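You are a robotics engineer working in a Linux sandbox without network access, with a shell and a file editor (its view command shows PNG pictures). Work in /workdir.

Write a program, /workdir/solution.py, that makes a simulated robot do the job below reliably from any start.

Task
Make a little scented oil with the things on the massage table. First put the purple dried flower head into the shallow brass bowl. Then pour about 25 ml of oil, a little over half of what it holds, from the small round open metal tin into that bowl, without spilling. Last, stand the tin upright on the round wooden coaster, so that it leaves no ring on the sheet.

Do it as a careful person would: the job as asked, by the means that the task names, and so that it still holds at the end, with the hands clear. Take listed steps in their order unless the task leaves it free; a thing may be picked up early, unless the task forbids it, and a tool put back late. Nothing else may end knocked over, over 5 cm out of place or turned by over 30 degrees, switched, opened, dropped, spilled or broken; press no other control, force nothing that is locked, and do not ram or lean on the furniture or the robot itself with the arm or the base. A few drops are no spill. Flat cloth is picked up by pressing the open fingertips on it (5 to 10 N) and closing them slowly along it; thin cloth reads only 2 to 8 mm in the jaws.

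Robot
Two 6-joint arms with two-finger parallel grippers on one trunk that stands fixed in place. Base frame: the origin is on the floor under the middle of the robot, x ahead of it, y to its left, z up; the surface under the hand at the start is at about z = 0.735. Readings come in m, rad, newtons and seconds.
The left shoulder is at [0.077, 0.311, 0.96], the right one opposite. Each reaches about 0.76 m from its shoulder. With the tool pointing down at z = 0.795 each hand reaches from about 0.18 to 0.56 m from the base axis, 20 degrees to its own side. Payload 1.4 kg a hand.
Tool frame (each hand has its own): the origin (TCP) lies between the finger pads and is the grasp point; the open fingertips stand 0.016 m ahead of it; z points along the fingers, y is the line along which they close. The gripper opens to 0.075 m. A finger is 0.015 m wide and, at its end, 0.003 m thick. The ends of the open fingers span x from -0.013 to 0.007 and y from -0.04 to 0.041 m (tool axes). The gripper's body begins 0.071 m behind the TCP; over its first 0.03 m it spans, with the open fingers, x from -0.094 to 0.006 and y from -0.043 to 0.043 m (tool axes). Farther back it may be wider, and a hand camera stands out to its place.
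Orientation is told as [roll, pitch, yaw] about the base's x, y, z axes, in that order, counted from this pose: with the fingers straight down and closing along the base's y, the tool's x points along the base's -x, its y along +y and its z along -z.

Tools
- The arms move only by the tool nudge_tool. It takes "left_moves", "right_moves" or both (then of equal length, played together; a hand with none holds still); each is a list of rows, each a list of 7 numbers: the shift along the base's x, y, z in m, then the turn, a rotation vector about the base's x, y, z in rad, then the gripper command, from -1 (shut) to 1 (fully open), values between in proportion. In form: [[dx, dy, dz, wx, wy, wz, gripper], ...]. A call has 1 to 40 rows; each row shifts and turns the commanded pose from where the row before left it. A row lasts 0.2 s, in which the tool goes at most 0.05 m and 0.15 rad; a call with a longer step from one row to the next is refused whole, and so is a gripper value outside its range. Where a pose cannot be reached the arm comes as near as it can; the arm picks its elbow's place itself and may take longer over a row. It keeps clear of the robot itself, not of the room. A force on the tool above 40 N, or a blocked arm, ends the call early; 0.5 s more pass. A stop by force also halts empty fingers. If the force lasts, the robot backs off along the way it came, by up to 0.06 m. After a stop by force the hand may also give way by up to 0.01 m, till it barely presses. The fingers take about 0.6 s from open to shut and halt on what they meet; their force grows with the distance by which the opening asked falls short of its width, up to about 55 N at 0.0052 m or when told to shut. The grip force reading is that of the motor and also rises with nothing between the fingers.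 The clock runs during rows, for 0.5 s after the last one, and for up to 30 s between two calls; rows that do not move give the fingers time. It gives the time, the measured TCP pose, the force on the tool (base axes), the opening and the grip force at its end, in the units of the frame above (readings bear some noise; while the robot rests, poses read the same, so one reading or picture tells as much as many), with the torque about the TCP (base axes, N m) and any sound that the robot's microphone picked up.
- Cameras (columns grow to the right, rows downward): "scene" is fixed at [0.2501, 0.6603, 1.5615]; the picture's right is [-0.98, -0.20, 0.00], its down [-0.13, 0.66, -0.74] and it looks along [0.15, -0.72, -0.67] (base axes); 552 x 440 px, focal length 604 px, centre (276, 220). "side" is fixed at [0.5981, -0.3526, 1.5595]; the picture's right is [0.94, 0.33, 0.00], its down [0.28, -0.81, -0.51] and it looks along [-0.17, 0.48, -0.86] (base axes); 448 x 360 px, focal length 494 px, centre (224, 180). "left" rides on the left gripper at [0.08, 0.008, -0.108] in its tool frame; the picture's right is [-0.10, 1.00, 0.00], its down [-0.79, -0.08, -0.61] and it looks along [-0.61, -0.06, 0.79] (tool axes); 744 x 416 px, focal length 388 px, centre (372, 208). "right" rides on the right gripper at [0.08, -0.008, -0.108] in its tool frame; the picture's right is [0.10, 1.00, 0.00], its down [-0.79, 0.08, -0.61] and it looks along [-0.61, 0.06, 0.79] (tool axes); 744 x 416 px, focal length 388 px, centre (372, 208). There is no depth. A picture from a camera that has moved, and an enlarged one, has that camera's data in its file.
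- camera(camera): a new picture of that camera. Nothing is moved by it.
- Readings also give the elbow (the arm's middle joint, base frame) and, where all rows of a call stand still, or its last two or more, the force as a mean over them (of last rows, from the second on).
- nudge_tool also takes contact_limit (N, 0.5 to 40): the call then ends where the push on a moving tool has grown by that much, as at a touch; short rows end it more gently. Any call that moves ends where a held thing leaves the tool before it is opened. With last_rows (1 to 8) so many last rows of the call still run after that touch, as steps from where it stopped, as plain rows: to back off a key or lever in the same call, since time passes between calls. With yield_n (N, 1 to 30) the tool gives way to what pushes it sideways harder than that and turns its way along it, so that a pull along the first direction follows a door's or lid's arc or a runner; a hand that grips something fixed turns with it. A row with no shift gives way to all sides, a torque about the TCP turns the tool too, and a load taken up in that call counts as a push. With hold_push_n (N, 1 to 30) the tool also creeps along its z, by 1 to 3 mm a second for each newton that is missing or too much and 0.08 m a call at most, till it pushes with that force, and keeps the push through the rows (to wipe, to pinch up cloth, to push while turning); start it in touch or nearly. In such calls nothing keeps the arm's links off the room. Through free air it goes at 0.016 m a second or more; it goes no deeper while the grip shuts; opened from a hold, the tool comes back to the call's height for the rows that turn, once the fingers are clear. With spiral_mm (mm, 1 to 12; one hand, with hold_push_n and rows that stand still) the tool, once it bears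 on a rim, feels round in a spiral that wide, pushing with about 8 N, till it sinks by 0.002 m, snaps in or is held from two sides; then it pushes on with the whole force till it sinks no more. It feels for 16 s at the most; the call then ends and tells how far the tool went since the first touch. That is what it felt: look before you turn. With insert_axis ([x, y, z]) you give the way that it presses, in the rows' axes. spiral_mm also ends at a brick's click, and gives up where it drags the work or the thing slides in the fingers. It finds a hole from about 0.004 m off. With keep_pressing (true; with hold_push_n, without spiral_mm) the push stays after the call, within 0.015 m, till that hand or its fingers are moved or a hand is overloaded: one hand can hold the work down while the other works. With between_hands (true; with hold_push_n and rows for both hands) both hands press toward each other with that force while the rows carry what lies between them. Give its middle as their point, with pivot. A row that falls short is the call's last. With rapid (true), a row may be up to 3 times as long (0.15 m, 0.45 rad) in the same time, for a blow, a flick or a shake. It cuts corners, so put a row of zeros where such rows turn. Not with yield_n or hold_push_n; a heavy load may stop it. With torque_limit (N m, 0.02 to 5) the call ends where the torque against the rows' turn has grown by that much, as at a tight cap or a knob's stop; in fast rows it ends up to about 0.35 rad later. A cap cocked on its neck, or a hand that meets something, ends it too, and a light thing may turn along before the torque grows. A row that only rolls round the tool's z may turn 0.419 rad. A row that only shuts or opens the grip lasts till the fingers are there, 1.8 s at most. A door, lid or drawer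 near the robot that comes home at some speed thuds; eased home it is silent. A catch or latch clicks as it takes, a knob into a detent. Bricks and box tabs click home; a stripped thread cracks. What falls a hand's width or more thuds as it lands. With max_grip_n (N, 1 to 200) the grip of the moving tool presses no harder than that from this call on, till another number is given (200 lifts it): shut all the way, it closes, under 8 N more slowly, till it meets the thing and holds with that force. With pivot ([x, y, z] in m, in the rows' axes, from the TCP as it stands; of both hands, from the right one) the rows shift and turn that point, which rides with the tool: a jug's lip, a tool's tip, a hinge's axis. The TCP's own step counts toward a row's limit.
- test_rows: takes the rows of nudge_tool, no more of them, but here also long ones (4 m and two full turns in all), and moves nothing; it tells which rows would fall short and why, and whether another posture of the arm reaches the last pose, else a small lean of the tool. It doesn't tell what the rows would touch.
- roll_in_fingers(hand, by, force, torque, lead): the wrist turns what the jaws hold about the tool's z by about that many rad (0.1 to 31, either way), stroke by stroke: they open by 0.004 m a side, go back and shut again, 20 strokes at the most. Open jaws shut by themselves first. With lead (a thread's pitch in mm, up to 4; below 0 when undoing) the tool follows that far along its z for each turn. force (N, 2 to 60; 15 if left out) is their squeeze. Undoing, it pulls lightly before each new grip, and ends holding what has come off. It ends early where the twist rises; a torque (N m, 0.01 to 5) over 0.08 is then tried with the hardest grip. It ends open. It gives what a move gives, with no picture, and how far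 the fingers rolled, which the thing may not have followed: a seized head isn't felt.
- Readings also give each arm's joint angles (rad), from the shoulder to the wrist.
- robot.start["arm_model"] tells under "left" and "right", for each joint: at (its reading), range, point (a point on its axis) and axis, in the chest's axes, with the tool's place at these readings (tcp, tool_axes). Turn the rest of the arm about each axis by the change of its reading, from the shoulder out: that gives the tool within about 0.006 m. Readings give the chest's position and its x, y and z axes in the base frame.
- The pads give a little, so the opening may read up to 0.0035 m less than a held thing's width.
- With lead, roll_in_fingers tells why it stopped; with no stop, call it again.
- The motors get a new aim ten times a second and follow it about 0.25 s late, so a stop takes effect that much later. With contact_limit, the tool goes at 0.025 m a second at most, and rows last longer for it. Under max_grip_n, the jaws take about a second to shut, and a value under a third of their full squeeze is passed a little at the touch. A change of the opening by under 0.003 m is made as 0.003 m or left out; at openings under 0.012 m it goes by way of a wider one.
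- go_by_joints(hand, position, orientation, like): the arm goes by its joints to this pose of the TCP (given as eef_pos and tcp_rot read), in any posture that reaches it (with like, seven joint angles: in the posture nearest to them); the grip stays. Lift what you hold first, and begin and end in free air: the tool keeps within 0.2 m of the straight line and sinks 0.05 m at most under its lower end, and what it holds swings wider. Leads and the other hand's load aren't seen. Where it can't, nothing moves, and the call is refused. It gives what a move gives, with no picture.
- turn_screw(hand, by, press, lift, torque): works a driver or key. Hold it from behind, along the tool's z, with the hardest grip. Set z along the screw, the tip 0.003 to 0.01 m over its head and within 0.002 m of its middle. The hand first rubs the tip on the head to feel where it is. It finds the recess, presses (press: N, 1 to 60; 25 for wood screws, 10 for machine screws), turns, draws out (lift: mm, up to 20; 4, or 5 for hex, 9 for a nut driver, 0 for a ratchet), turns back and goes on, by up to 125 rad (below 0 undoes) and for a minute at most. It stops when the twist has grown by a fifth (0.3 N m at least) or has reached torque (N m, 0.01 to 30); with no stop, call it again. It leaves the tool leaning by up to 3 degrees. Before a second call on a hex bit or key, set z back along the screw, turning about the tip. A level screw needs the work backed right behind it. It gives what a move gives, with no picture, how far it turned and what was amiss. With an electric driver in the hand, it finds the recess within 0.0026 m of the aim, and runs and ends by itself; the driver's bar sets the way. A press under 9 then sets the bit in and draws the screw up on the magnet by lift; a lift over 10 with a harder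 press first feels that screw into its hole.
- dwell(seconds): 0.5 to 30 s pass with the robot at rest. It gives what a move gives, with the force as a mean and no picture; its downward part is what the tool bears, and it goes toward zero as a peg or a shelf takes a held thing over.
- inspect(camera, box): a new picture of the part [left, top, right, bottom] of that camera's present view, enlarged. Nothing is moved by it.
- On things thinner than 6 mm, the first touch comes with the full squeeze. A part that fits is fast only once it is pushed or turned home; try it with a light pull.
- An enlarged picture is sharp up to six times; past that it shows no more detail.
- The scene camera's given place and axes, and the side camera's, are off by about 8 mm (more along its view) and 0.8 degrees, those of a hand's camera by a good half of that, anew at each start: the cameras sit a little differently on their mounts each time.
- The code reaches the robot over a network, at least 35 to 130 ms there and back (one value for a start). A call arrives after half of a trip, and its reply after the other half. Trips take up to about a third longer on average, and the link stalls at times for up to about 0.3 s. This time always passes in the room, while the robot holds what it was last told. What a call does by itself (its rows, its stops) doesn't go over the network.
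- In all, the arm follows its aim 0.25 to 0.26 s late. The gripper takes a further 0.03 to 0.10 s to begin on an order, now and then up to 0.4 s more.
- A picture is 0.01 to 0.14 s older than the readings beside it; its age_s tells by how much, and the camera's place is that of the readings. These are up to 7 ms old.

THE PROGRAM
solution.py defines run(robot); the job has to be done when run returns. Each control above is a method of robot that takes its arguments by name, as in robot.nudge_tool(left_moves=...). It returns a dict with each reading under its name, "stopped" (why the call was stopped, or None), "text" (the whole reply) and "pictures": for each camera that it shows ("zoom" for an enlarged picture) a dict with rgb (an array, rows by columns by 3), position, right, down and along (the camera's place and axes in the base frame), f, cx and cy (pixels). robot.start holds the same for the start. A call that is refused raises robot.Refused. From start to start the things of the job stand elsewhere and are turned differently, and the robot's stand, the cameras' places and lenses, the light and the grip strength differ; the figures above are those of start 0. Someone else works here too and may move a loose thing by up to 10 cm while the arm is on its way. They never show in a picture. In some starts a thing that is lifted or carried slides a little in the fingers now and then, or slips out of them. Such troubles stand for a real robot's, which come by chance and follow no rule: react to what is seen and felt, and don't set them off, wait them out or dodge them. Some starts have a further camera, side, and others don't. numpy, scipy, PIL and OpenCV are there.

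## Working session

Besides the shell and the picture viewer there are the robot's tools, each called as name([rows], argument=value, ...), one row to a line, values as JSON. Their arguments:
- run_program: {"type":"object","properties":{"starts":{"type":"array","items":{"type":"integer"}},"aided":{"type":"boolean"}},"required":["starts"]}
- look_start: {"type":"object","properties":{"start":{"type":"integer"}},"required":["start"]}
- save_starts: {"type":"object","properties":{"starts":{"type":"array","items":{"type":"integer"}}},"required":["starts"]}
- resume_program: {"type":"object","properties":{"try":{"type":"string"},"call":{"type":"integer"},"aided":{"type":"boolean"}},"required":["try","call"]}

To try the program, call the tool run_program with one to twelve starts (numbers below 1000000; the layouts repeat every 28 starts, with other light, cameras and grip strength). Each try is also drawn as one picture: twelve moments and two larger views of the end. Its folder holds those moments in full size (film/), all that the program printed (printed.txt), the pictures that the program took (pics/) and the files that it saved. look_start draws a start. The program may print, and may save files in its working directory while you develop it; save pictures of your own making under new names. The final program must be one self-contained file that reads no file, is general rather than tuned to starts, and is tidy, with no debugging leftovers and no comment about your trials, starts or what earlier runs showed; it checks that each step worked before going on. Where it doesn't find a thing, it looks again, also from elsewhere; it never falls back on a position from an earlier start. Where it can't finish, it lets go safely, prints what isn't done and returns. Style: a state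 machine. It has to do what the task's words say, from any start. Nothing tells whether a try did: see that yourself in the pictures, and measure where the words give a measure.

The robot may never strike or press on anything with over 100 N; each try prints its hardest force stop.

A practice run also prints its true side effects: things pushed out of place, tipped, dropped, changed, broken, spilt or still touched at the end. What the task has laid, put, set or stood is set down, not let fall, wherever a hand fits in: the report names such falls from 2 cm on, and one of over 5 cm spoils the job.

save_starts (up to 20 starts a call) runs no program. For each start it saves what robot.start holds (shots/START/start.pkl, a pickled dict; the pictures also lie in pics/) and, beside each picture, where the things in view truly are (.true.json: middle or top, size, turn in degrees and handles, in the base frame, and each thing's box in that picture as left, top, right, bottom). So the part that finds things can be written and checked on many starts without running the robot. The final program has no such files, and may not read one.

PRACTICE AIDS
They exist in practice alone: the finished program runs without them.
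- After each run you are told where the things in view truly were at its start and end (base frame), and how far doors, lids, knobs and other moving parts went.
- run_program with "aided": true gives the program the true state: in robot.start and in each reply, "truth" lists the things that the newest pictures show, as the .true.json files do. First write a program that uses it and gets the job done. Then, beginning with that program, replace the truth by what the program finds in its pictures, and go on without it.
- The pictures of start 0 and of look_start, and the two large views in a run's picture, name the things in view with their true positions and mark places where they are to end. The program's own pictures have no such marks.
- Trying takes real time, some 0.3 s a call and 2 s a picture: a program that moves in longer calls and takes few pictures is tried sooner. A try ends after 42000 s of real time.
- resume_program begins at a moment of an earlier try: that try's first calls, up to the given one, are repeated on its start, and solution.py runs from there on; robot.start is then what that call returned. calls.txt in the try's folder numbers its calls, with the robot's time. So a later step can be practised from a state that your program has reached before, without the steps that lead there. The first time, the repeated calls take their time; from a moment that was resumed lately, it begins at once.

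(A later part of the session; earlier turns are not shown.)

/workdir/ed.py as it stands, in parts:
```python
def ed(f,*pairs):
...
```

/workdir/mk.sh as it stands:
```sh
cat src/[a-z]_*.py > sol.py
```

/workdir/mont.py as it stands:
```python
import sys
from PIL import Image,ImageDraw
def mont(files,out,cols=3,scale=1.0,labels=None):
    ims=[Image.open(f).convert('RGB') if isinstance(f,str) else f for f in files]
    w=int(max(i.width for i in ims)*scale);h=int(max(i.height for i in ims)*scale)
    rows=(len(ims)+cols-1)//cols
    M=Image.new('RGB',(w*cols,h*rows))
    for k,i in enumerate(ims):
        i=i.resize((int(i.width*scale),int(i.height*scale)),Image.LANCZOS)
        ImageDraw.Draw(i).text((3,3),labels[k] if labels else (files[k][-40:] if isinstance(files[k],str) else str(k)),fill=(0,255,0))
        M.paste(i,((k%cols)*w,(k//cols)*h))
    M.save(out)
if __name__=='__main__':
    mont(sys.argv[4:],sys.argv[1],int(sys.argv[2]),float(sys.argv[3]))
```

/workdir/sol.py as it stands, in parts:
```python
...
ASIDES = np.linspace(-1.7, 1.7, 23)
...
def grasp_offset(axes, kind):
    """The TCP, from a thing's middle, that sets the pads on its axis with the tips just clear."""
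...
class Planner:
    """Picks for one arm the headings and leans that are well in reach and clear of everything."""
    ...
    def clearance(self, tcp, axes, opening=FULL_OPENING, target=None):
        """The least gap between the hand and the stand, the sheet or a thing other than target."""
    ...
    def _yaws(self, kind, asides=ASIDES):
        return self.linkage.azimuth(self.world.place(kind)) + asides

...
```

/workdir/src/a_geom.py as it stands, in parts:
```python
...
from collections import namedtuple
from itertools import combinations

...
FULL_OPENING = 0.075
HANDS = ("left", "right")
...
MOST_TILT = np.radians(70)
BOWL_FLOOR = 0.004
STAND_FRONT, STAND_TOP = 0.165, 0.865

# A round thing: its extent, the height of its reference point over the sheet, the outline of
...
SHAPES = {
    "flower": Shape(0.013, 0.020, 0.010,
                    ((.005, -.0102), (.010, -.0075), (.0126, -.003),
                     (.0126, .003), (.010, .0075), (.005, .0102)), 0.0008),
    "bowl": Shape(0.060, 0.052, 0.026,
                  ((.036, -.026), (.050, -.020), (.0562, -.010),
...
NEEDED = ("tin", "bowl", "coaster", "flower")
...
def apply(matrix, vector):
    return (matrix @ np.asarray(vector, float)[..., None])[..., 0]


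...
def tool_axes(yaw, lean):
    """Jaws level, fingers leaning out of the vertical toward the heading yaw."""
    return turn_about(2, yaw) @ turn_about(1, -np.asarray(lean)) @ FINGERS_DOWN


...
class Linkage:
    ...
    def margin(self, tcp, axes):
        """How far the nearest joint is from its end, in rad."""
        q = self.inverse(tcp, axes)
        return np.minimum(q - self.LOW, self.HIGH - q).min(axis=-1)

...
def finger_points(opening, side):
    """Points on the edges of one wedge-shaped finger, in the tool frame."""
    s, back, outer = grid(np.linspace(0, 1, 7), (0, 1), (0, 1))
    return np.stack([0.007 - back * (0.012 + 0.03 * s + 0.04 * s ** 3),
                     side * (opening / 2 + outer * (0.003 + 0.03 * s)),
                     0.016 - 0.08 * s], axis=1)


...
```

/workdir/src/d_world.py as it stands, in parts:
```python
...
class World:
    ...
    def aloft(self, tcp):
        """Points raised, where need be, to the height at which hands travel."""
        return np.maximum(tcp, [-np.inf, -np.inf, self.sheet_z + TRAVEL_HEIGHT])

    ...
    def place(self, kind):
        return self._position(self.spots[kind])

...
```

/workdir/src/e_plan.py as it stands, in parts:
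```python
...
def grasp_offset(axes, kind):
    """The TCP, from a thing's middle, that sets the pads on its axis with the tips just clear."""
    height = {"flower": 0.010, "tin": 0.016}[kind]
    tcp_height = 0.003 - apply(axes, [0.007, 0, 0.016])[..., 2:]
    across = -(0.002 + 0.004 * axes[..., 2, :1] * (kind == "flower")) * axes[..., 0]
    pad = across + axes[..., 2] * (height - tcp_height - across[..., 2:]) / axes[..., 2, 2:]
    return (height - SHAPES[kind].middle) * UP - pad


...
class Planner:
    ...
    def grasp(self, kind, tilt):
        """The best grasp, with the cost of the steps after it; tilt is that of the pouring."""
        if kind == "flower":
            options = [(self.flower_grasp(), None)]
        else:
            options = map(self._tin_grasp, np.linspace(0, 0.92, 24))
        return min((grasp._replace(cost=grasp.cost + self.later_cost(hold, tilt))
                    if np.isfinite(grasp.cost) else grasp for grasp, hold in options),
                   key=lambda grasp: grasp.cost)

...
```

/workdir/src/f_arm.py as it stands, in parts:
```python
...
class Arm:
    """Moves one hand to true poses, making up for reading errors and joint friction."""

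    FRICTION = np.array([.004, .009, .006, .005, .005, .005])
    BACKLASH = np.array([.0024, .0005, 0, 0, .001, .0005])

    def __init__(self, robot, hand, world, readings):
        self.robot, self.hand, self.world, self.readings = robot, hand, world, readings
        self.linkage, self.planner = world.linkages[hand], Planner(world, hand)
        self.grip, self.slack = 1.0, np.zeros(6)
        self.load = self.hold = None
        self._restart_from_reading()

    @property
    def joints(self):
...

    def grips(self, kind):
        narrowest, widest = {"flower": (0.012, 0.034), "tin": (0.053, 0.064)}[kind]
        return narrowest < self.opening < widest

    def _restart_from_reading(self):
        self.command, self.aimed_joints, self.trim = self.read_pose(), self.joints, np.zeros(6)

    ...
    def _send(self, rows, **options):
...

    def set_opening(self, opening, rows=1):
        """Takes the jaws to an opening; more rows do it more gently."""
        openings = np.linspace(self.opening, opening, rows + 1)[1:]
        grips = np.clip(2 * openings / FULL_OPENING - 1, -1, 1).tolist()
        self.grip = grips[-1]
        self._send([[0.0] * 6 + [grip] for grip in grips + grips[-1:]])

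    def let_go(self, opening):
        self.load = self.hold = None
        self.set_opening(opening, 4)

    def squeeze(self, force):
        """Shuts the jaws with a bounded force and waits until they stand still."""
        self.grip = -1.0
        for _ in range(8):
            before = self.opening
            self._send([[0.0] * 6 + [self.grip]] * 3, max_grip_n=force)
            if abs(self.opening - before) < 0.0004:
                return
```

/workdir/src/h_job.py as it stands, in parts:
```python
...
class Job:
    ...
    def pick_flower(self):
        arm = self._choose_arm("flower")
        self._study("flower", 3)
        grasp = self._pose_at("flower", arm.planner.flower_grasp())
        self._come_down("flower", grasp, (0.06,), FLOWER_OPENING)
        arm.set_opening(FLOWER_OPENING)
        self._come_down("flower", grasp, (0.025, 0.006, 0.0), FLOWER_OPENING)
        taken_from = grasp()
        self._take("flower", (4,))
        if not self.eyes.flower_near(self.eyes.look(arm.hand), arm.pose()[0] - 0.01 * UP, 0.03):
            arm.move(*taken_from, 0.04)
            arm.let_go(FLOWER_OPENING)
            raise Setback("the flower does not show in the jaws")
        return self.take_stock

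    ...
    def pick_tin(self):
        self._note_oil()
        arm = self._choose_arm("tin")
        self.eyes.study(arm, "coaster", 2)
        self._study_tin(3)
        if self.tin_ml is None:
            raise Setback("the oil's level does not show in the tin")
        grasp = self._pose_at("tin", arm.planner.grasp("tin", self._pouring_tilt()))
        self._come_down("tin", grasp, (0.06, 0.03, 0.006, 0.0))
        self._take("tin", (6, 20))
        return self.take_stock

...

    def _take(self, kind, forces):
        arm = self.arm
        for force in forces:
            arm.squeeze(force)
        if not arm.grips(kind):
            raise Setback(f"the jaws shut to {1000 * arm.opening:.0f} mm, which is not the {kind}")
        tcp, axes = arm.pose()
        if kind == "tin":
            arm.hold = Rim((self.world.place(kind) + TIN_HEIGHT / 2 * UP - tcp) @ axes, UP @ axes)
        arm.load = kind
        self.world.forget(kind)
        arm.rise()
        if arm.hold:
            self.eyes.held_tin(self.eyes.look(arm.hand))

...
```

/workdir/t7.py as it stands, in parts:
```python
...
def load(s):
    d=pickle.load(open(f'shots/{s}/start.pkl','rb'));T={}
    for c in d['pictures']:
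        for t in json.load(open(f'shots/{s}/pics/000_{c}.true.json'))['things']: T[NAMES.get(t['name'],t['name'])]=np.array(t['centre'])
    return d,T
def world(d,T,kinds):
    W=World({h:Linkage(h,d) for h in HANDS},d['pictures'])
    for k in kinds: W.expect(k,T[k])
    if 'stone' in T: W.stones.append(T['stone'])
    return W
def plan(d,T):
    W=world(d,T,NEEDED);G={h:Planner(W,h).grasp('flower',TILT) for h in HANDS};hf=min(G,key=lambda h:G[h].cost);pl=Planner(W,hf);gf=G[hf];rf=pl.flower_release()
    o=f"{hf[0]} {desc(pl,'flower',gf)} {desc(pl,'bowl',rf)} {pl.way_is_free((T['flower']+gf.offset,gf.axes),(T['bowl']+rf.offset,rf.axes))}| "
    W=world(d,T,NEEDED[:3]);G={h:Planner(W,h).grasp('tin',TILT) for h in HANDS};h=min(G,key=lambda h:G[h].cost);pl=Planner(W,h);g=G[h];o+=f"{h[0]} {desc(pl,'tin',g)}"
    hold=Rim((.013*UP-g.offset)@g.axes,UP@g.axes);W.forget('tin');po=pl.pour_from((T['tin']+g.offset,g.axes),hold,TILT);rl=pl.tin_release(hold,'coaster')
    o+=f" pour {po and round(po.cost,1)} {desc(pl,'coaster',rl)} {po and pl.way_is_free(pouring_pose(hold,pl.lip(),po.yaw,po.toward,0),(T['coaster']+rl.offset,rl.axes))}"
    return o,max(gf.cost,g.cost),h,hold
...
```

resume_program(try="010_start10", call=33)

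```text
start 10: the program ran to its end; ended at 111 s after 54 calls; force stops 0; side effects: flower head broken; flower head is still touched; picture: runs/035_start10/film.png
truly, at the start (base frame, m): dried flower head middle [0.303, 0.274, 0.745], turned -115.0 degrees; singing bowl middle [0.412, -0.022, 0.761], turned -3.0 degrees; empty balm tin middle [0.255, -0.186, 0.748], turned 179.0 degrees; wooden coaster middle [0.578, -0.178, 0.744], turned 117.0 degrees; howlite stone middle [0.469, 0.2, 0.746], turned 0.0 degrees
truly, at the end (base frame, m): dried flower head middle [0.303, 0.274, 0.745], turned -119.0 degrees; singing bowl middle [0.412, -0.022, 0.761], turned -3.0 degrees; empty balm tin middle [0.255, -0.186, 0.748], turned 179.0 degrees; wooden coaster middle [0.578, -0.178, 0.744], turned 117.0 degrees; howlite stone middle [0.469, 0.2, 0.746], turned 0.0 degrees
0: w25.0 g25.0(1.1)24.3/1.6>24.4/1.7 | 3: w25.6 g24.4(1.9)24.1/1.6!>24.0/1.8 | 4: w25.3 g23.0(1.4)22.1/4.6!>22.2/4.6 | 5: w25.4 g21.2(1.7)21.3/7.2>19.5/8.3 | 6: w25.5 g23.4(1.6)22.9/1.4!>22.9/1.5 | 7: w25.0 g21.9(1.9)18.4/27.7!>22.2/0.1 | 9: w24.0 g21.2(1.2)20.5/0.6>20.5/0.9 | 10: w23.1 g19.5(1.2)18.9/2.0>18.9/2.1 | 12: w22.1 g19.1(1.4)18.7/2.8!>18.7/2.8 | 13: w21.7 g20.7(1.2)20.0/1.3>20.0/0.9 | 14: w21.4 g19.1(0.9)19.7/1.6>19.5/0.2 | 15: w20.9 g17.5(1.2)16.7/0.3>16.6/0.9 | 16: w19.8 g18.6(1.2)17.6/0.0>17.6/0.0 | 17: w19.1 g16.6(1.0)16.5/10.7>16.4/0.1 |
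```

resume_program(try="010_start12", call=38)

```text
start 12: the program ran to its end; ended at 88 s after 30 calls; force stops 0; side effects: flower head broken; flower head is still touched; picture: runs/036_start12/film.png
truly, at the start (base frame, m): dried flower head middle [0.332, 0.306, 0.745], turned -114.0 degrees; singing bowl middle [0.388, 0.124, 0.761], turned 129.0 degrees; empty balm tin middle [0.484, -0.073, 0.748], turned 9.0 degrees; wooden coaster middle [0.64, -0.079, 0.744], turned -82.0 degrees; howlite stone middle [0.54, 0.346, 0.746], turned 0.0 degrees
truly, at the end (base frame, m): dried flower head middle [0.33, 0.305, 0.745], turned -126.0 degrees; singing bowl middle [0.388, 0.124, 0.761], turned 129.0 degrees; empty balm tin middle [0.484, -0.073, 0.748], turned 9.0 degrees; wooden coaster middle [0.64, -0.079, 0.744], turned -82.0 degrees; howlite stone middle [0.54, 0.346, 0.746], turned 0.0 degrees
0: w25.0 g25.0(1.2)24.1/0.6>24.1/1.2 | 1: w25.0 g23.3(1.9)22.6/1.7!>22.6/1.6 | 3: w23.0 g21.7(1.5)21.5/1.7!>21.5/1.6 | 4: w22.7 g20.4(1.5)19.3/4.3!>19.3/4.4 | 5: w22.6 g18.4(1.3)21.0/1.8>18.0/0.0 | 6: w21.3 g19.1(1.2)18.0/0.1>18.0/0.0 | 7: w20.3 g17.0(1.2)16.9/0.0>16.9/0.1 | 8: w19.3 g18.0(1.3)16.9/0.0>16.9/0.0 | 9: w18.6 g16.0(1.2)15.3/1.9>15.3/1.1 |
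```

```bash
cd /workdir && cat > exp6.py <<'EOF'
F=3.5
def run(robot):
    H=min(('left','right'),key=lambda h:robot.start[h+'_eef_pos'][2])
    def go(w,n=1,**k):
        return robot.nudge_tool(**{H+'_moves':[[0]*6+[2*w/.075-1]]*n},**k)
    W=lambda r:r[H+'_grip_width']
    def truth():
        return [t for t in robot.camera(camera=H)['truth'] if 'flower' in t['name']][0]
    print(truth())
    for i in range(30):
        goal=.0255+.00029*(i%5);o=[]
        for j in range(7):
            a=go(goal+.009,2,max_grip_n=F);r=go(W(a)-.009,max_grip_n=F);s=[robot.dwell(seconds=.5) for _ in range(2)]
            force=sum(x[H+'_grip_force'] for x in s)/2;t=r['time']-a['time']
            if force>.2 or t>1.45 or r['stopped']: o.append(f"{W(a)*1e3-9:.1f}"+f"({t:.1f})"*(t>1.45)+'!'*bool(r['stopped'])+f">{W(s[-1])*1e3:.1f}/{force:.1f}")
            if force>.7: break
            goal-=.0013
        t=truth()
        print(*o,t.get('turn',t.get('yaw')),end=' | ' if i%4<3 else '\n')
        if W(s[-1])<.0195: break
    print(t)
EOF
cp exp6.py solution.py
```

```text
(no output)
```

resume_program(try="010_start10", call=33, aided=true)

```text
start 10: the program ran to its end; ended at 354 s after 299 calls; force stops 0; side effects: flower head is still touched; picture: runs/037_start10/film.png
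truly, at the start (base frame, m): dried flower head middle [0.303, 0.274, 0.745], turned -115.0 degrees; singing bowl middle [0.412, -0.022, 0.761], turned -3.0 degrees; empty balm tin middle [0.255, -0.186, 0.748], turned 179.0 degrees; wooden coaster middle [0.578, -0.178, 0.744], turned 117.0 degrees; howlite stone middle [0.469, 0.2, 0.746], turned 0.0 degrees
truly, at the end (base frame, m): dried flower head middle [0.302, 0.272, 0.745], turned -135.0 degrees; singing bowl middle [0.412, -0.022, 0.761], turned -3.0 degrees; empty balm tin middle [0.255, -0.186, 0.748], turned 179.0 degrees; wooden coaster middle [0.578, -0.178, 0.744], turned 117.0 degrees; howlite stone middle [0.469, 0.2, 0.746], turned 0.0 degrees
{'name': 'dried flower head', 'centre': [0.303, 0.274, 0.745], 'size': [0.026, 0.024, 0.02], 'yaw': -115.0, 'tilt': 0, 'foot_top_z': [0.735, 0.755]}
26.0>25.2/0.4 24.2(2.0)!>24.0/2.2 -115.0 | 26.0>26.2/0.3 24.2!>24.0/2.1 -116.0 | 26.0>26.1/0.6 25.1>24.4/1.7 -119.0 | 24.8>24.1/2.2 -119.0
26.1>26.3/0.7 25.3>25.5/0.7 24.5(1.5)!>24.0/2.0 -120.0 | 26.0>26.1/0.8 -120.0 | 26.1>26.4/0.6 24.4>23.9/1.9 -124.0 | 25.9>25.0/1.0 -125.0
26.0>26.2/0.9 -125.0 | 26.2>26.2/0.3 25.2>24.4/0.9 -131.0 | 25.4>24.5/0.4 24.5>23.6/1.3 -132.0 | 24.8>24.0/0.9 -133.0
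23.3>22.7/2.0 -134.0 | 24.7>24.8/0.6 23.8>23.9/0.6 22.9>22.4/2.3 -135.0 | 23.6>22.9/1.6 -135.0 | 23.9>23.2/1.6 -135.0
24.5>23.6/0.8 -135.0 | 23.1>23.4/0.8 -135.0 | 23.6>22.9/1.6 -135.0 | 23.9>24.1/1.0 -135.0
25.1>24.3/0.9 -135.0 | 24.3>23.5/1.0 -135.0 | 24.5>23.6/0.8 -135.0 | 23.8>23.1/1.2 -135.0
25.1>24.3/0.9 -135.0 | 24.3>24.5/0.6 22.5!>22.2/2.0 -136.0 | 24.2>23.4/1.0 -135.0 | 24.5>23.6/0.7 23.7>23.0/1.5 -135.0
25.0>24.2/1.1 -135.0 | 25.2>24.3/0.8 -135.0 | {'name': 'dried flower head', 'centre': [0.302, 0.272, 0.745], 'size': [0.026, 0.024, 0.02], 'yaw': -135.0, 'tilt': 0, 'foot_top_z': [0.735, 0.755]}
```

resume_program(try="010_start12", call=38, aided=true)

```text
start 12: the program ran to its end; ended at 450 s after 367 calls; force stops 0; side effects: flower head is still touched; picture: runs/038_start12/film.png
truly, at the start (base frame, m): dried flower head middle [0.332, 0.306, 0.745], turned -114.0 degrees; singing bowl middle [0.388, 0.124, 0.761], turned 129.0 degrees; empty balm tin middle [0.484, -0.073, 0.748], turned 9.0 degrees; wooden coaster middle [0.64, -0.079, 0.744], turned -82.0 degrees; howlite stone middle [0.54, 0.346, 0.746], turned 0.0 degrees
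truly, at the end (base frame, m): dried flower head middle [0.33, 0.305, 0.745], turned -126.0 degrees; singing bowl middle [0.388, 0.124, 0.761], turned 129.0 degrees; empty balm tin middle [0.484, -0.073, 0.748], turned 9.0 degrees; wooden coaster middle [0.64, -0.079, 0.744], turned -82.0 degrees; howlite stone middle [0.54, 0.346, 0.746], turned 0.0 degrees
{'name': 'dried flower head', 'centre': [0.332, 0.306, 0.745], 'size': [0.026, 0.024, 0.02], 'yaw': -114.0, 'tilt': 0, 'foot_top_z': [0.735, 0.755]}
25.9(1.5)>26.1/0.4 24.1>23.2/0.7 23.3>22.6/1.5 -128.0 | 24.6>23.7/0.7 22.6(2.0)!>22.1/1.7 -127.0 | 25.0>24.3/0.9 -127.0 | 24.3>23.4/0.9 -127.0
24.4>23.6/1.0 -126.0 | 24.6>23.7/0.9 -126.0 | 24.8>23.8/0.9 -126.0 | 22.9>22.3/1.9 -127.0
23.5>23.6/0.6 22.6!>22.1/2.0 -127.0 | 24.3(1.5)>24.4/0.9 -126.0 | 24.4>24.4/0.9 -126.0 | 24.4>23.7/1.1 -126.0
24.8>24.8/0.4 23.9>22.9/1.4 -126.0 | 24.1(1.5)>23.2/0.9 -126.0 | 24.3>23.4/0.9 -126.0 | 24.4>24.6/0.6 22.6(1.5)!>22.1/1.8 -126.0
25.0>24.1/0.9 -126.0 | 23.3!>23.2/0.8 -126.0 | 23.3>23.4/0.8 -126.0 | 23.5>22.8/1.5 -126.0
23.9>22.9/0.7 22.9>22.3/1.6 -126.0 | 24.3>23.4/0.9 -126.0 | 24.4>23.6/0.6 23.5>23.6/0.9 -126.0 | 24.6>23.7/0.4 23.7>22.9/1.0 -126.0
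24.9>24.0/0.7 24.0>23.2/0.9 -126.0 | 24.4>24.4/0.5 22.5(1.5)>22.1/2.0 -126.0 | 22.9>23.1/1.1 -126.0 | 23.1>23.2/0.9 -126.0
25.2>24.3/0.3 23.3>22.6/1.5 -126.0 | 23.9>22.9/1.2 -126.0 | {'name': 'dried flower head', 'centre': [0.33, 0.305, 0.745], 'size': [0.026, 0.024, 0.02], 'yaw': -126.0, 'tilt': 0, 'foot_top_z': [0.735, 0.755]}
```

```bash
cd /workdir && cat ed.py t7.py show.py; python3 - <<'EOF'
from ed import ed
ed('src/f_arm.py',
('''    def grips(self, kind):
        narrowest, widest = {"flower": (0.012, 0.034), "tin": (0.053, 0.064)}[kind]
        return narrowest < self.opening < widest
''','''    def grip_force(self):
        for _ in range(3):
            self.readings.update(self.robot.dwell(seconds=0.5))
            yield self.readings[self.hand + "_grip_force"]
'''))
EOF
git status 2>/dev/null | head -2; ls shots/11 shots/11/pics
```

```text
def ed(f,*pairs):
    s=open(f).read()
    for p in pairs:
        if len(p)==2:
            assert s.count(p[0])==1,(f,p[0],s.count(p[0]));s=s.replace(*p)
        else:
            a=s.index(p[0]);b=s.index(p[1],a) if p[1] else len(s);s=s[:a]+p[2]+s[b:]
    open(f,'w').write(s)
# planner on layouts with one thing moved, before or after the grasp
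from sol import *
import pickle,json,time,sys
from t1 import NAMES
TILT=np.radians(52.5)
def desc(pl,k,r):
    a=(heading(r.axes)-pl.linkage.azimuth(pl.world.place(k))+np.pi)%(2*np.pi)-np.pi
    return f'{k[:2]} c{r.cost:.1f} a{a:+.1f} l{np.arccos(-r.axes[2,2]):.2f}'
def load(s):
    d=pickle.load(open(f'shots/{s}/start.pkl','rb'));T={}
    for c in d['pictures']:
        for t in json.load(open(f'shots/{s}/pics/000_{c}.true.json'))['things']: T[NAMES.get(t['name'],t['name'])]=np.array(t['centre'])
    return d,T
def world(d,T,kinds):
    W=World({h:Linkage(h,d) for h in HANDS},d['pictures'])
    for k in kinds: W.expect(k,T[k])
    if 'stone' in T: W.stones.append(T['stone'])
    return W
def plan(d,T):
    W=world(d,T,NEEDED);G={h:Planner(W,h).grasp('flower',TILT) for h in HANDS};hf=min(G,key=lambda h:G[h].cost);pl=Planner(W,hf);gf=G[hf];rf=pl.flower_release()
    o=f"{hf[0]} {desc(pl,'flower',gf)} {desc(pl,'bowl',rf)} {pl.way_is_free((T['flower']+gf.offset,gf.axes),(T['bowl']+rf.offset,rf.axes))}| "
    W=world(d,T,NEEDED[:3]);G={h:Planner(W,h).grasp('tin',TILT) for h in HANDS};h=min(G,key=lambda h:G[h].cost);pl=Planner(W,h);g=G[h];o+=f"{h[0]} {desc(pl,'tin',g)}"
    hold=Rim((.013*UP-g.offset)@g.axes,UP@g.axes);W.forget('tin');po=pl.pour_from((T['tin']+g.offset,g.axes),hold,TILT);rl=pl.tin_release(hold,'coaster')
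    o+=f" pour {po and round(po.cost,1)} {desc(pl,'coaster',rl)} {po and pl.way_is_free(pouring_pose(hold,pl.lip(),po.yaw,po.toward,0),(T['coaster']+rl.offset,rl.axes))}"
    return o,max(gf.cost,g.cost),h,hold
if __name__=='__main__':
  rng=np.random.default_rng(int(sys.argv[1]));n=bad=0
  for s in range(int(sys.argv[1])%2,18,2):
    d,T0=load(s);o,c,h,hold=plan(d,T0);print(s,o,flush=True)
    for k in NEEDED*2:
        while 1:
            p=T0[k]+rng.uniform(.05,.1)*level_vector(rng.uniform(0,6.3))
            if p[0]>.22+SHAPES[k].radius and min(np.hypot(p[0]-.06,abs(p[1])-.3),9)<.73 and all(level_distance(p,T0[j])>SHAPES[k].radius+SHAPES[j].radius+.015 for j in SHAPES if j!=k and j in T0): break
        T=dict(T0);T[k]=p;o,c,_,_=plan(d,T);late=Planner(world(d,T,('bowl','coaster')),h).later_cost(hold,TILT);n+=1
        if c>20 or late>20 or 'False' in o or 'None' in o: bad+=1;print('   ',k,p[:2].round(2),o,'late',round(late,1),flush=True)
  print(n,bad)
import sys,re,glob
# short digest of dev.txt
for d in sys.argv[1:]:
  for f in sorted(glob.glob(f'runs/{d}*/dev.txt')):
    print('#####',f);L=open(f).read().splitlines();last=None;res=[]
    for i,l in enumerate(L):
        nxt=L[i+1] if i+1<len(L) else ''
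        if ' res ' in l: res.append(l.split()[3]+'/'+l.split()[5]);continue
        if res: print('         res',' '.join(res));res=[]
        if '== take_stock' in l: continue
        if ' look ' in l and not ('MISSING' in l or 'squeeze' in nxt or 'SETBACK' in nxt or 'withdraw' in nxt): continue
        if ' hold ' in l and 'SETB' not in l:
            v=[float(x) for x in re.findall(r'-?\d+\.?\d*',l.split('hold')[1].split('tilt')[0])]
            ch=last is None or max(abs(v[0]-last[0]),abs(v[2]-last[2]),abs(v[3]-last[3]),abs(v[4]-last[4]))>2
            last=v
            if not(ch or '==' in nxt or ' res ' in nxt or 'SETB' in nxt or float(l.split('tilt')[1].split()[0])>47): continue
        if 'feet' in l: continue
        print(l[:175])
shots/11:
pics
start.pkl

shots/11/pics:
000_left.json
000_left.png
000_left.true.json
000_right.json
000_right.png
000_right.true.json
000_scene.json
000_scene.png
000_scene.true.json
000_side.json
000_side.png
000_side.true.json
```

```bash
cd /workdir && python3 - <<'EOF'
from mont import mont
import glob
from PIL import Image
f=sorted(glob.glob('shots/11/pics/*.png'));print(f)
import inspect;print(inspect.getsource(mont))
mont([x for x in f if 'scene' in x or 'side' in x or 'right' in x],'m1.png',2,1.3)
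EOF
```

```text
['shots/11/pics/000_left.png', 'shots/11/pics/000_right.png', 'shots/11/pics/000_scene.png', 'shots/11/pics/000_side.png']
def mont(files,out,cols=3,scale=1.0,labels=None):
    ims=[Image.open(f).convert('RGB') if isinstance(f,str) else f for f in files]
    w=int(max(i.width for i in ims)*scale);h=int(max(i.height for i in ims)*scale)
    rows=(len(ims)+cols-1)//cols
    M=Image.new('RGB',(w*cols,h*rows))
    for k,i in enumerate(ims):
        i=i.resize((int(i.width*scale),int(i.height*scale)),Image.LANCZOS)
        ImageDraw.Draw(i).text((3,3),labels[k] if labels else (files[k][-40:] if isinstance(files[k],str) else str(k)),fill=(0,255,0))
        M.paste(i,((k%cols)*w,(k//cols)*h))
    M.save(out)
```

View /workdir/m1.png

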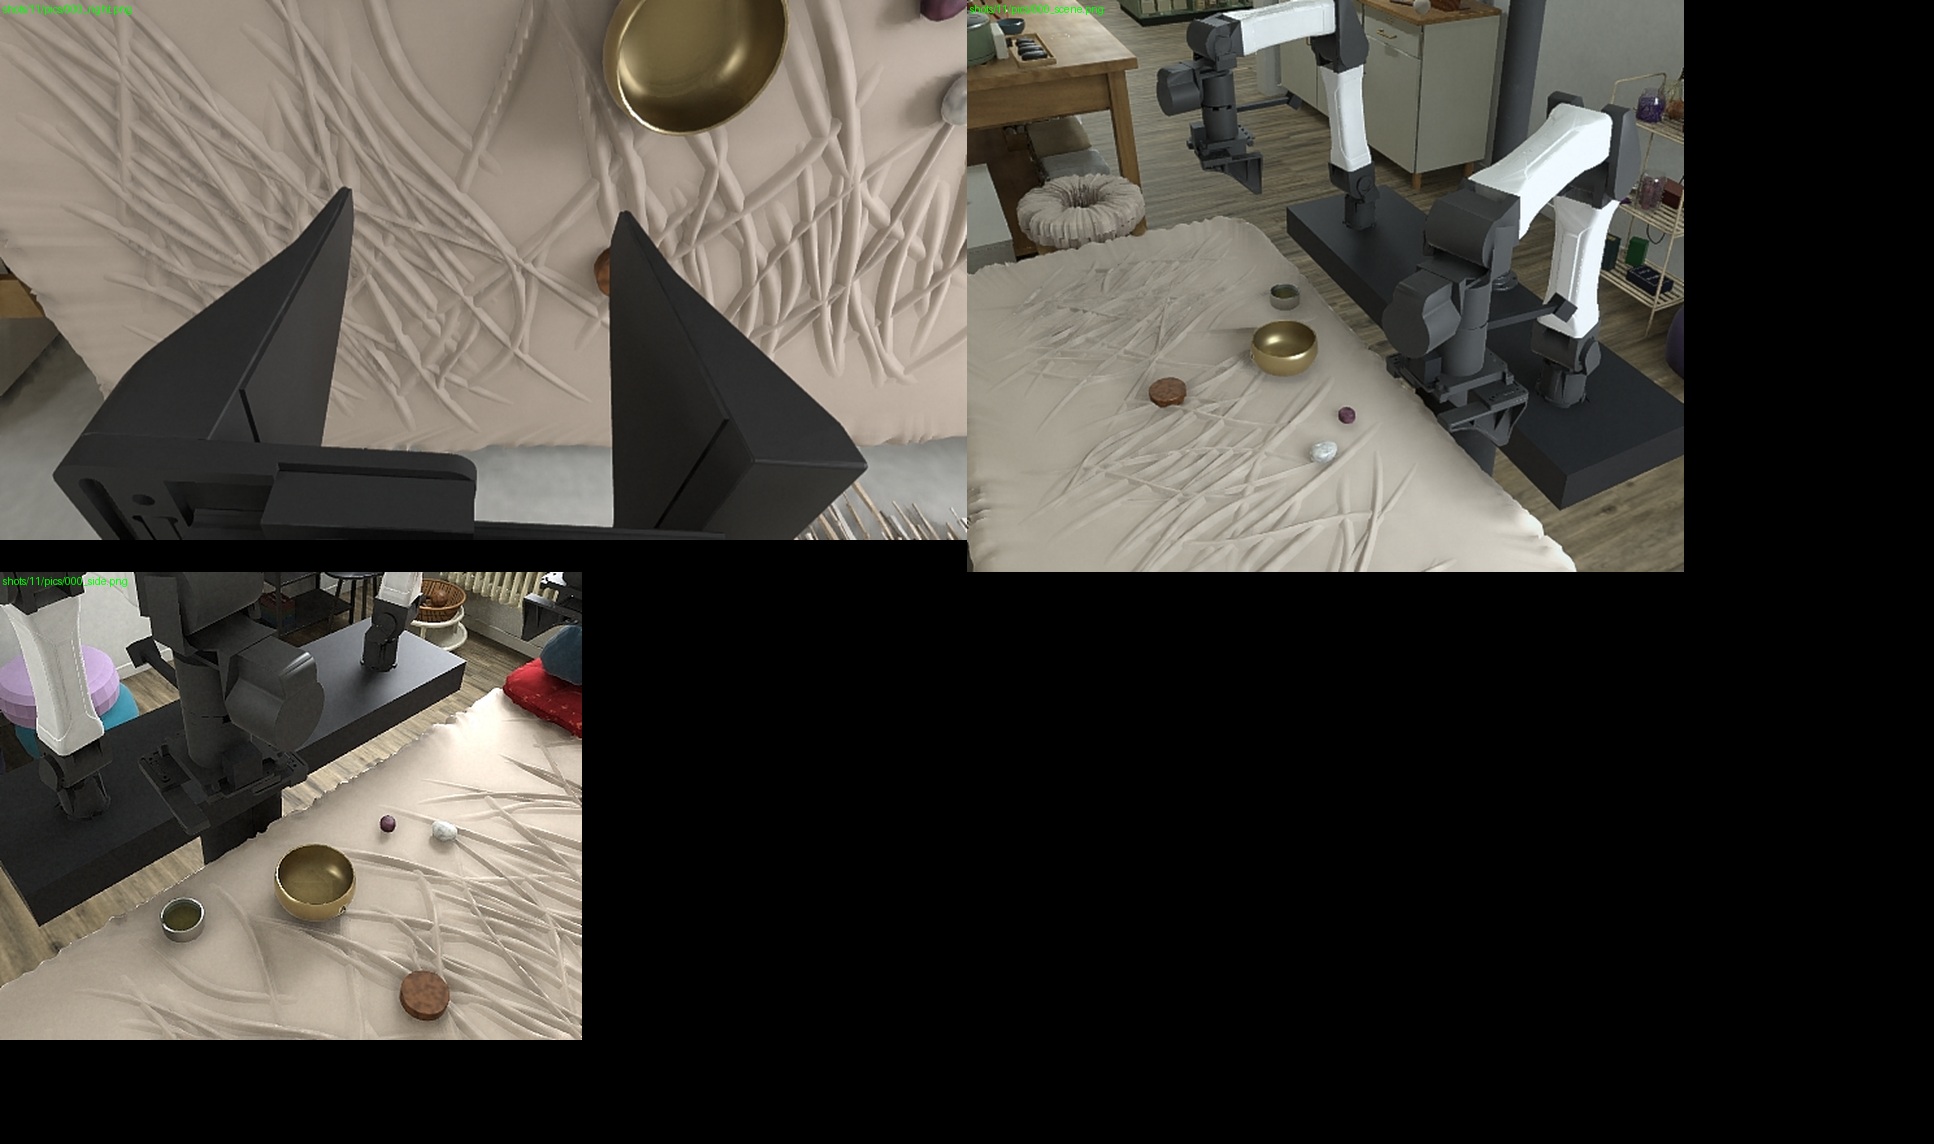

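```bash
cd /workdir && python3 - <<'EOF'
from ed import ed
ed('src/f_arm.py',
('    def grip_force(self):','    def _restart_from_reading','''    def grip_force(self):
        """The mean of a few readings, since each is noisy."""
        replies = [self.robot.dwell(seconds=0.5) for _ in range(3)]
        self.readings.update(replies[-1])
        return np.mean([reply[self.hand + "_grip_force"] for reply in replies])

    def grips(self, kind):
        if kind == "flower":
            return self.opening > 0.012 and self.grip_force() > 0.2
        return 0.053 < self.opening < 0.064

'''),
('    def let_go(self, opening):',None,'''    def let_go(self, opening):
        rows = 4 if self.hold else 1
        self.load = self.hold = None
        self.set_opening(opening, rows)

    def squeeze(self, force):
        """Shuts the jaws with a bounded force and waits until they stand still."""
        self.grip = -1.0
        for _ in range(8):
            before = self.opening
            self._send([[0.0] * 6 + [self.grip]] * 3, max_grip_n=force)
            if abs(self.opening - before) < 0.0004:
                return

    def pinch(self, width):
        """Takes the flower, which is about this wide, lightly between the jaws.

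        Jaws that are told to shut hunt by several millimetres, enough to crush it. So they are
        sent to a set opening, each time with a run-up and a little narrower, until they feel it.
        """
        goal = width
        for _ in range(12):
            with suppress(Setback):
                self.set_opening(goal + self.RUN_UP, max_grip_n=3.5)
            self.grip = 2 * (self.opening - self.RUN_UP) / FULL_OPENING - 1
            with suppress(Setback):
                self._send([[0.0] * 6 + [self.grip]], max_grip_n=3.5)
            force = self.grip_force()
            if force > 1.0 or goal < 0.6 * width:
                return
            goal = self.opening + force / FLOWER_STIFFNESS - 0.0017
'''),
('''    def set_opening(self, opening, rows=1):''','''    def set_opening(self, opening, rows=1, **options):'''),
('''for grip in grips + grips[-1:]])''','''for grip in grips + grips[-1:]], **options)'''),
('''    BACKLASH = np.array([.0024, .0005, 0, 0, .001, .0005])
''','''    BACKLASH = np.array([.0024, .0005, 0, 0, .001, .0005])
    RUN_UP = 0.009
'''))
ed('src/a_geom.py',('from itertools','from contextlib import suppress\nfrom itertools'),('BOWL_FLOOR = 0.004\n','BOWL_FLOOR = 0.004\nFLOWER_STIFFNESS = 1350.0\n'))
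ed('src/h_job.py',('''        self._take("flower", (4,))''','''        arm.pinch(2 * SHAPES["flower"].radius)
        self._lift("flower")'''),
('''        self._take("tin", (6, 20))''','''        arm.squeeze(6)
        arm.squeeze(20)
        self._lift("tin")'''),
('''    def _take(self, kind, forces):
        arm = self.arm
        for force in forces:
            arm.squeeze(force)
''','''    def _lift(self, kind):
        arm = self.arm
'''))
EOF
sh mk.sh; cat > t8.py <<'EOF'
from t7 import *
d,T=load(11)
for dx in (0,-.003,-.008,-.015,-.03):
  T2={k:v+[dx,0,0] for k,v in T.items()};W=world(d,T2,NEEDED[:3])
  for h in HANDS:
    pl=Planner(W,h);best=[]
    for lean in np.linspace(-.5,.92,37):
        axes=tool_axes(pl._yaws('tin'),lean);tcp=W.place('tin')+grasp_offset(axes,'tin')
        ps=[tcp+s*(W.aloft(tcp)-tcp) for s in (0,.4,1)]
        m=np.min([pl.linkage.margin(p,axes) for p in ps],0);g=np.min([pl.clearance(p,axes,FULL_OPENING,'tin') for p in ps],0)
        for a,mm,gg in zip(ASIDES,m,g): best.append((round(min(mm/10,gg)*1e3,1),round(lean,2),round(a,2),round(mm,2),round(gg*1e3,1)))
    best.sort(reverse=True);print(dx,h,[tuple(map(float,b)) for b in best[:2]+[b for b in best if b[1]>=-0.01][:2]])
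EOF
python3 t8.py
```

```text
0 left [(-0.6, 0.92, -0.31, 1.04, -0.6), (-0.6, 0.88, -0.31, 1.03, -0.6), (-0.6, 0.92, -0.31, 1.04, -0.6), (-0.6, 0.88, -0.31, 1.03, -0.6)]
0 right [(25.5, -0.46, -1.08, 0.6, 25.5), (25.2, -0.46, -0.15, 0.45, 25.2), (3.3, 0.01, -1.24, 0.4, 3.3), (2.9, 0.01, 0.93, 0.44, 2.9)]
-0.003 left [(-3.5, 0.92, -0.31, 1.04, -3.5), (-3.5, 0.88, -0.31, 1.03, -3.5), (-3.5, 0.92, -0.31, 1.04, -3.5), (-3.5, 0.88, -0.31, 1.03, -3.5)]
-0.003 right [(24.8, -0.5, -0.15, 0.42, 24.8), (24.8, -0.5, -0.31, 0.43, 24.8), (0.4, 0.01, -1.24, 0.39, 0.4), (-0.1, 0.01, 0.93, 0.43, -0.1)]
-0.008 left [(-8.0, 0.64, -0.77, 0.3, -8.0), (-8.4, 0.92, -0.31, 1.04, -8.4), (-8.0, 0.64, -0.77, 0.3, -8.0), (-8.4, 0.92, -0.31, 1.04, -8.4)]
-0.008 right [(22.1, -0.5, -0.15, 0.43, 22.1), (20.0, -0.5, -0.31, 0.44, 20.0), (-5.0, 0.01, -1.24, 0.37, -5.0), (-5.2, 0.01, 0.93, 0.41, -5.2)]
-0.015 left [(-7.5, 0.92, -1.08, 0.23, -7.5), (-7.5, 0.88, -1.08, 0.12, -7.5), (-7.5, 0.92, -1.08, 0.23, -7.5), (-7.5, 0.88, -1.08, 0.12, -7.5)]
-0.015 right [(16.2, -0.5, 0.15, 0.44, 16.2), (16.2, -0.5, 0.0, 0.44, 16.2), (-12.4, 0.01, 0.93, 0.38, -12.4), (-12.5, 0.01, -1.24, 0.34, -12.5)]
-0.03 left [(-3.7, 0.92, -1.08, 0.31, -3.7), (-3.7, 0.88, -1.08, 0.23, -3.7), (-3.7, 0.92, -1.08, 0.31, -3.7), (-3.7, 0.88, -1.08, 0.23, -3.7)]
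-0.03 right [(16.2, -0.5, -0.15, 0.47, 16.2), (16.2, -0.5, -0.31, 0.48, 16.2), (-14.2, 0.01, 0.46, 0.36, -14.2), (-14.2, 0.01, -0.46, 0.36, -14.2)]
```

```bash
cd /workdir && python3 - <<'EOF'
from ed import ed
ed('src/e_plan.py',('''    tcp_height = 0.003 - apply(axes, [0.007, 0, 0.016])[..., 2:]
''','''    tcp_height = 0.003 - (axes[..., 2, :] @ finger_points(0, 1).T).min(axis=-1, keepdims=True)
'''),('np.linspace(0, 0.92, 24)','np.linspace(-0.28, 0.92, 31)'))
EOF
sh mk.sh; cat > t8.py <<'EOF'
from t7 import *
d,T=load(11)
for dx in (0,-.003,-.008,-.015,-.03):
  T2={k:v+[dx,0,0] for k,v in T.items()};print(dx,plan(d,T2)[0])
EOF
python3 t8.py; grep -h -B3 -A3 'ODD\|SETBACK' runs/010_start8/dev.txt | cut -c1-330 | head -30; grep MISSING runs/0{08,09,10}*/dev.txt | cut -c1-200
```

```text
0 r fl c1.9 a+0.0 l0.15 bo c1.9 a+0.0 l0.30 True| r ti c4.8 a+0.8 l0.28 pour 1.1 co c1.1 a-1.7 l0.28 True
-0.003 r fl c1.9 a+0.2 l0.15 bo c1.9 a+0.0 l0.30 True| r ti c4.9 a+0.0 l0.28 pour 1.1 co c1.1 a-1.7 l0.28 False
-0.008 r fl c1.9 a+0.2 l0.15 bo c1.9 a+0.0 l0.30 True| r ti c4.8 a+0.0 l0.28 pour 1.1 co c1.0 a-1.7 l0.28 False
-0.015 r fl c2.0 a+0.2 l0.15 bo c1.9 a+0.0 l0.30 True| r ti c4.8 a-0.2 l0.28 pour 1.0 co c1.0 a-1.7 l0.28 False
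-0.03 r fl c2.0 a+0.2 l0.08 bo c1.9 a+0.3 l0.30 True| r ti c5.9 a+0.0 l0.28 pour 1.0 co c0.9 a-1.5 l0.28 True
 73   119 look right t[-4.5 -1.1] B[-4.2 -1.1] C[-3.7 -0.9] z0.3 [ 556. -360.  842.]  
 76   131 look right t[-4.6 -0.9] B[-4.3 -1.1] C[-3.9 -0.8] z0.3 [497. -52. 843.]  
 79   136 look right T[-4.7 -0.7] B[-4.4 -0.9] C[-3.9 -0.7] z0.3 [ 194. -159.  895.] [30.8] 
 80   140    ODD {'right hand out of reach, approached as far as the arm can': "row 9 (row 9: the arm would meet the robot's body; short by 0.009 m and 0.035 rad)"} None
 80   140 SETBACK pick_tin the right arm stopped: right hand out of reach, approached as far as the arm can: row 9 (row 9: the arm would meet the robot's body; short by 0.009 m and 0.035 rad)
 80   140 == take_stock
 81   141 == pick_tin
 83   148 look right t[-5.1 -0.7] b[-4.7 -0.9] C[-4.2 -0.9] z0.3 [ 559. -158.  841.]  
runs/010_start8/dev.txt: 11    32 look right t[-1.7  1.1] b[-1.4  0.9] c[-0.8  1.5] F[-4.9  3.4] z-0.0 [242. 172. 850.]  MISSING {'coaster'}
runs/010_start9/dev.txt:  7    14 look left t[-0.5  0.9] B[-2.1  0.4] C[-0.5  3.4] F[-3.7  2.1] z0.6 [393. 354. 895.]  MISSING {'tin'}
runs/010_start9/dev.txt:  9    19 look left t[-1.4  1.1] B[-2.8  0.6] c[-1.5  3.2] F[-3.6  2.2] z0.7 [319. 184. 895.]  MISSING {'tin'}
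runs/010_start9/dev.txt: 11    26 look left t[-1.1  1.5] B[-2.4  0.9] C[-1.2  3.6] F[-3.3  2.6] z0.6 [459. 165. 841.]  MISSING {'tin'}
runs/010_start9/dev.txt: 86   151 look right t[ 0.3 -1.2] b[-1.  -0.4] C[0.8 0.4] z0.8 [ 461. -390.  784.]  MISSING {'tin'}
runs/010_start9/dev.txt:115   205 look right t[ 0.3 -0.4] b[-1.2 -0.1] C[1.1 0.7] z0.8 [ 462. -389.  786.]  MISSING {'tin'}
```

```bash
cd /workdir && ls runs/010_start9/pics | head -30 | tr '\n' ' '; python3 - <<'EOF'
from mont import mont
import glob
def pic(run,call):
    L=open(f'runs/{run}/calls.txt').read().splitlines()
    return L[call-1]
for r,c in (('010_start8',11),('010_start9',7),('010_start9',9),('010_start9',86),('010_start9',85)): print(pic(r,c))
print(sorted(glob.glob('runs/010_start9/pics/08*png')))
EOF
```

```text
000_left.json 000_left.png 000_right.json 000_right.png 000_scene.json 000_scene.png 000_side.json 000_side.png 001_zoom.json 001_zoom.png 002_zoom.json 002_zoom.png 003_zoom.json 003_zoom.png 009_left.json 009_left.png 012_left.json 012_left.png 015_left.json 015_left.png 018_scene.json 018_scene.png 019_side.json 019_side.png 020_zoom.json 020_zoom.png 021_left.json 021_left.png 026_left.json 026_left.png 11 32.5 s camera
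7 14.1 s camera
9 19.3 s camera
86 151.5 s camera
85 151.4 s nudge_tool
['runs/010_start9/pics/083_right.png', 'runs/010_start9/pics/086_right.png', 'runs/010_start9/pics/088_right.png', 'runs/010_start9/pics/089_zoom.png']
```

```bash
cd /workdir && cat > pics.py <<'EOF'
import glob
def pics(run):
    L=open(f'runs/{run}/calls.txt').read().splitlines()
    calls=[int(l.split()[0]) for l in L if l.split()[-1] in('camera','inspect')]
    F=[f for f in sorted(glob.glob(f'runs/{run}/pics/*.png')) if '/000_' not in f]
    assert len(F)==len(calls),(len(F),len(calls))
    return dict(zip(calls,F))
EOF
python3 - <<'EOF'
from mont import mont
from pics import pics
a,b=pics('010_start8'),pics('010_start9')
mont([a[11],b[7],b[11],b[86]],'m1.png',2,1.0)
EOF
```

```text
(no output)
```

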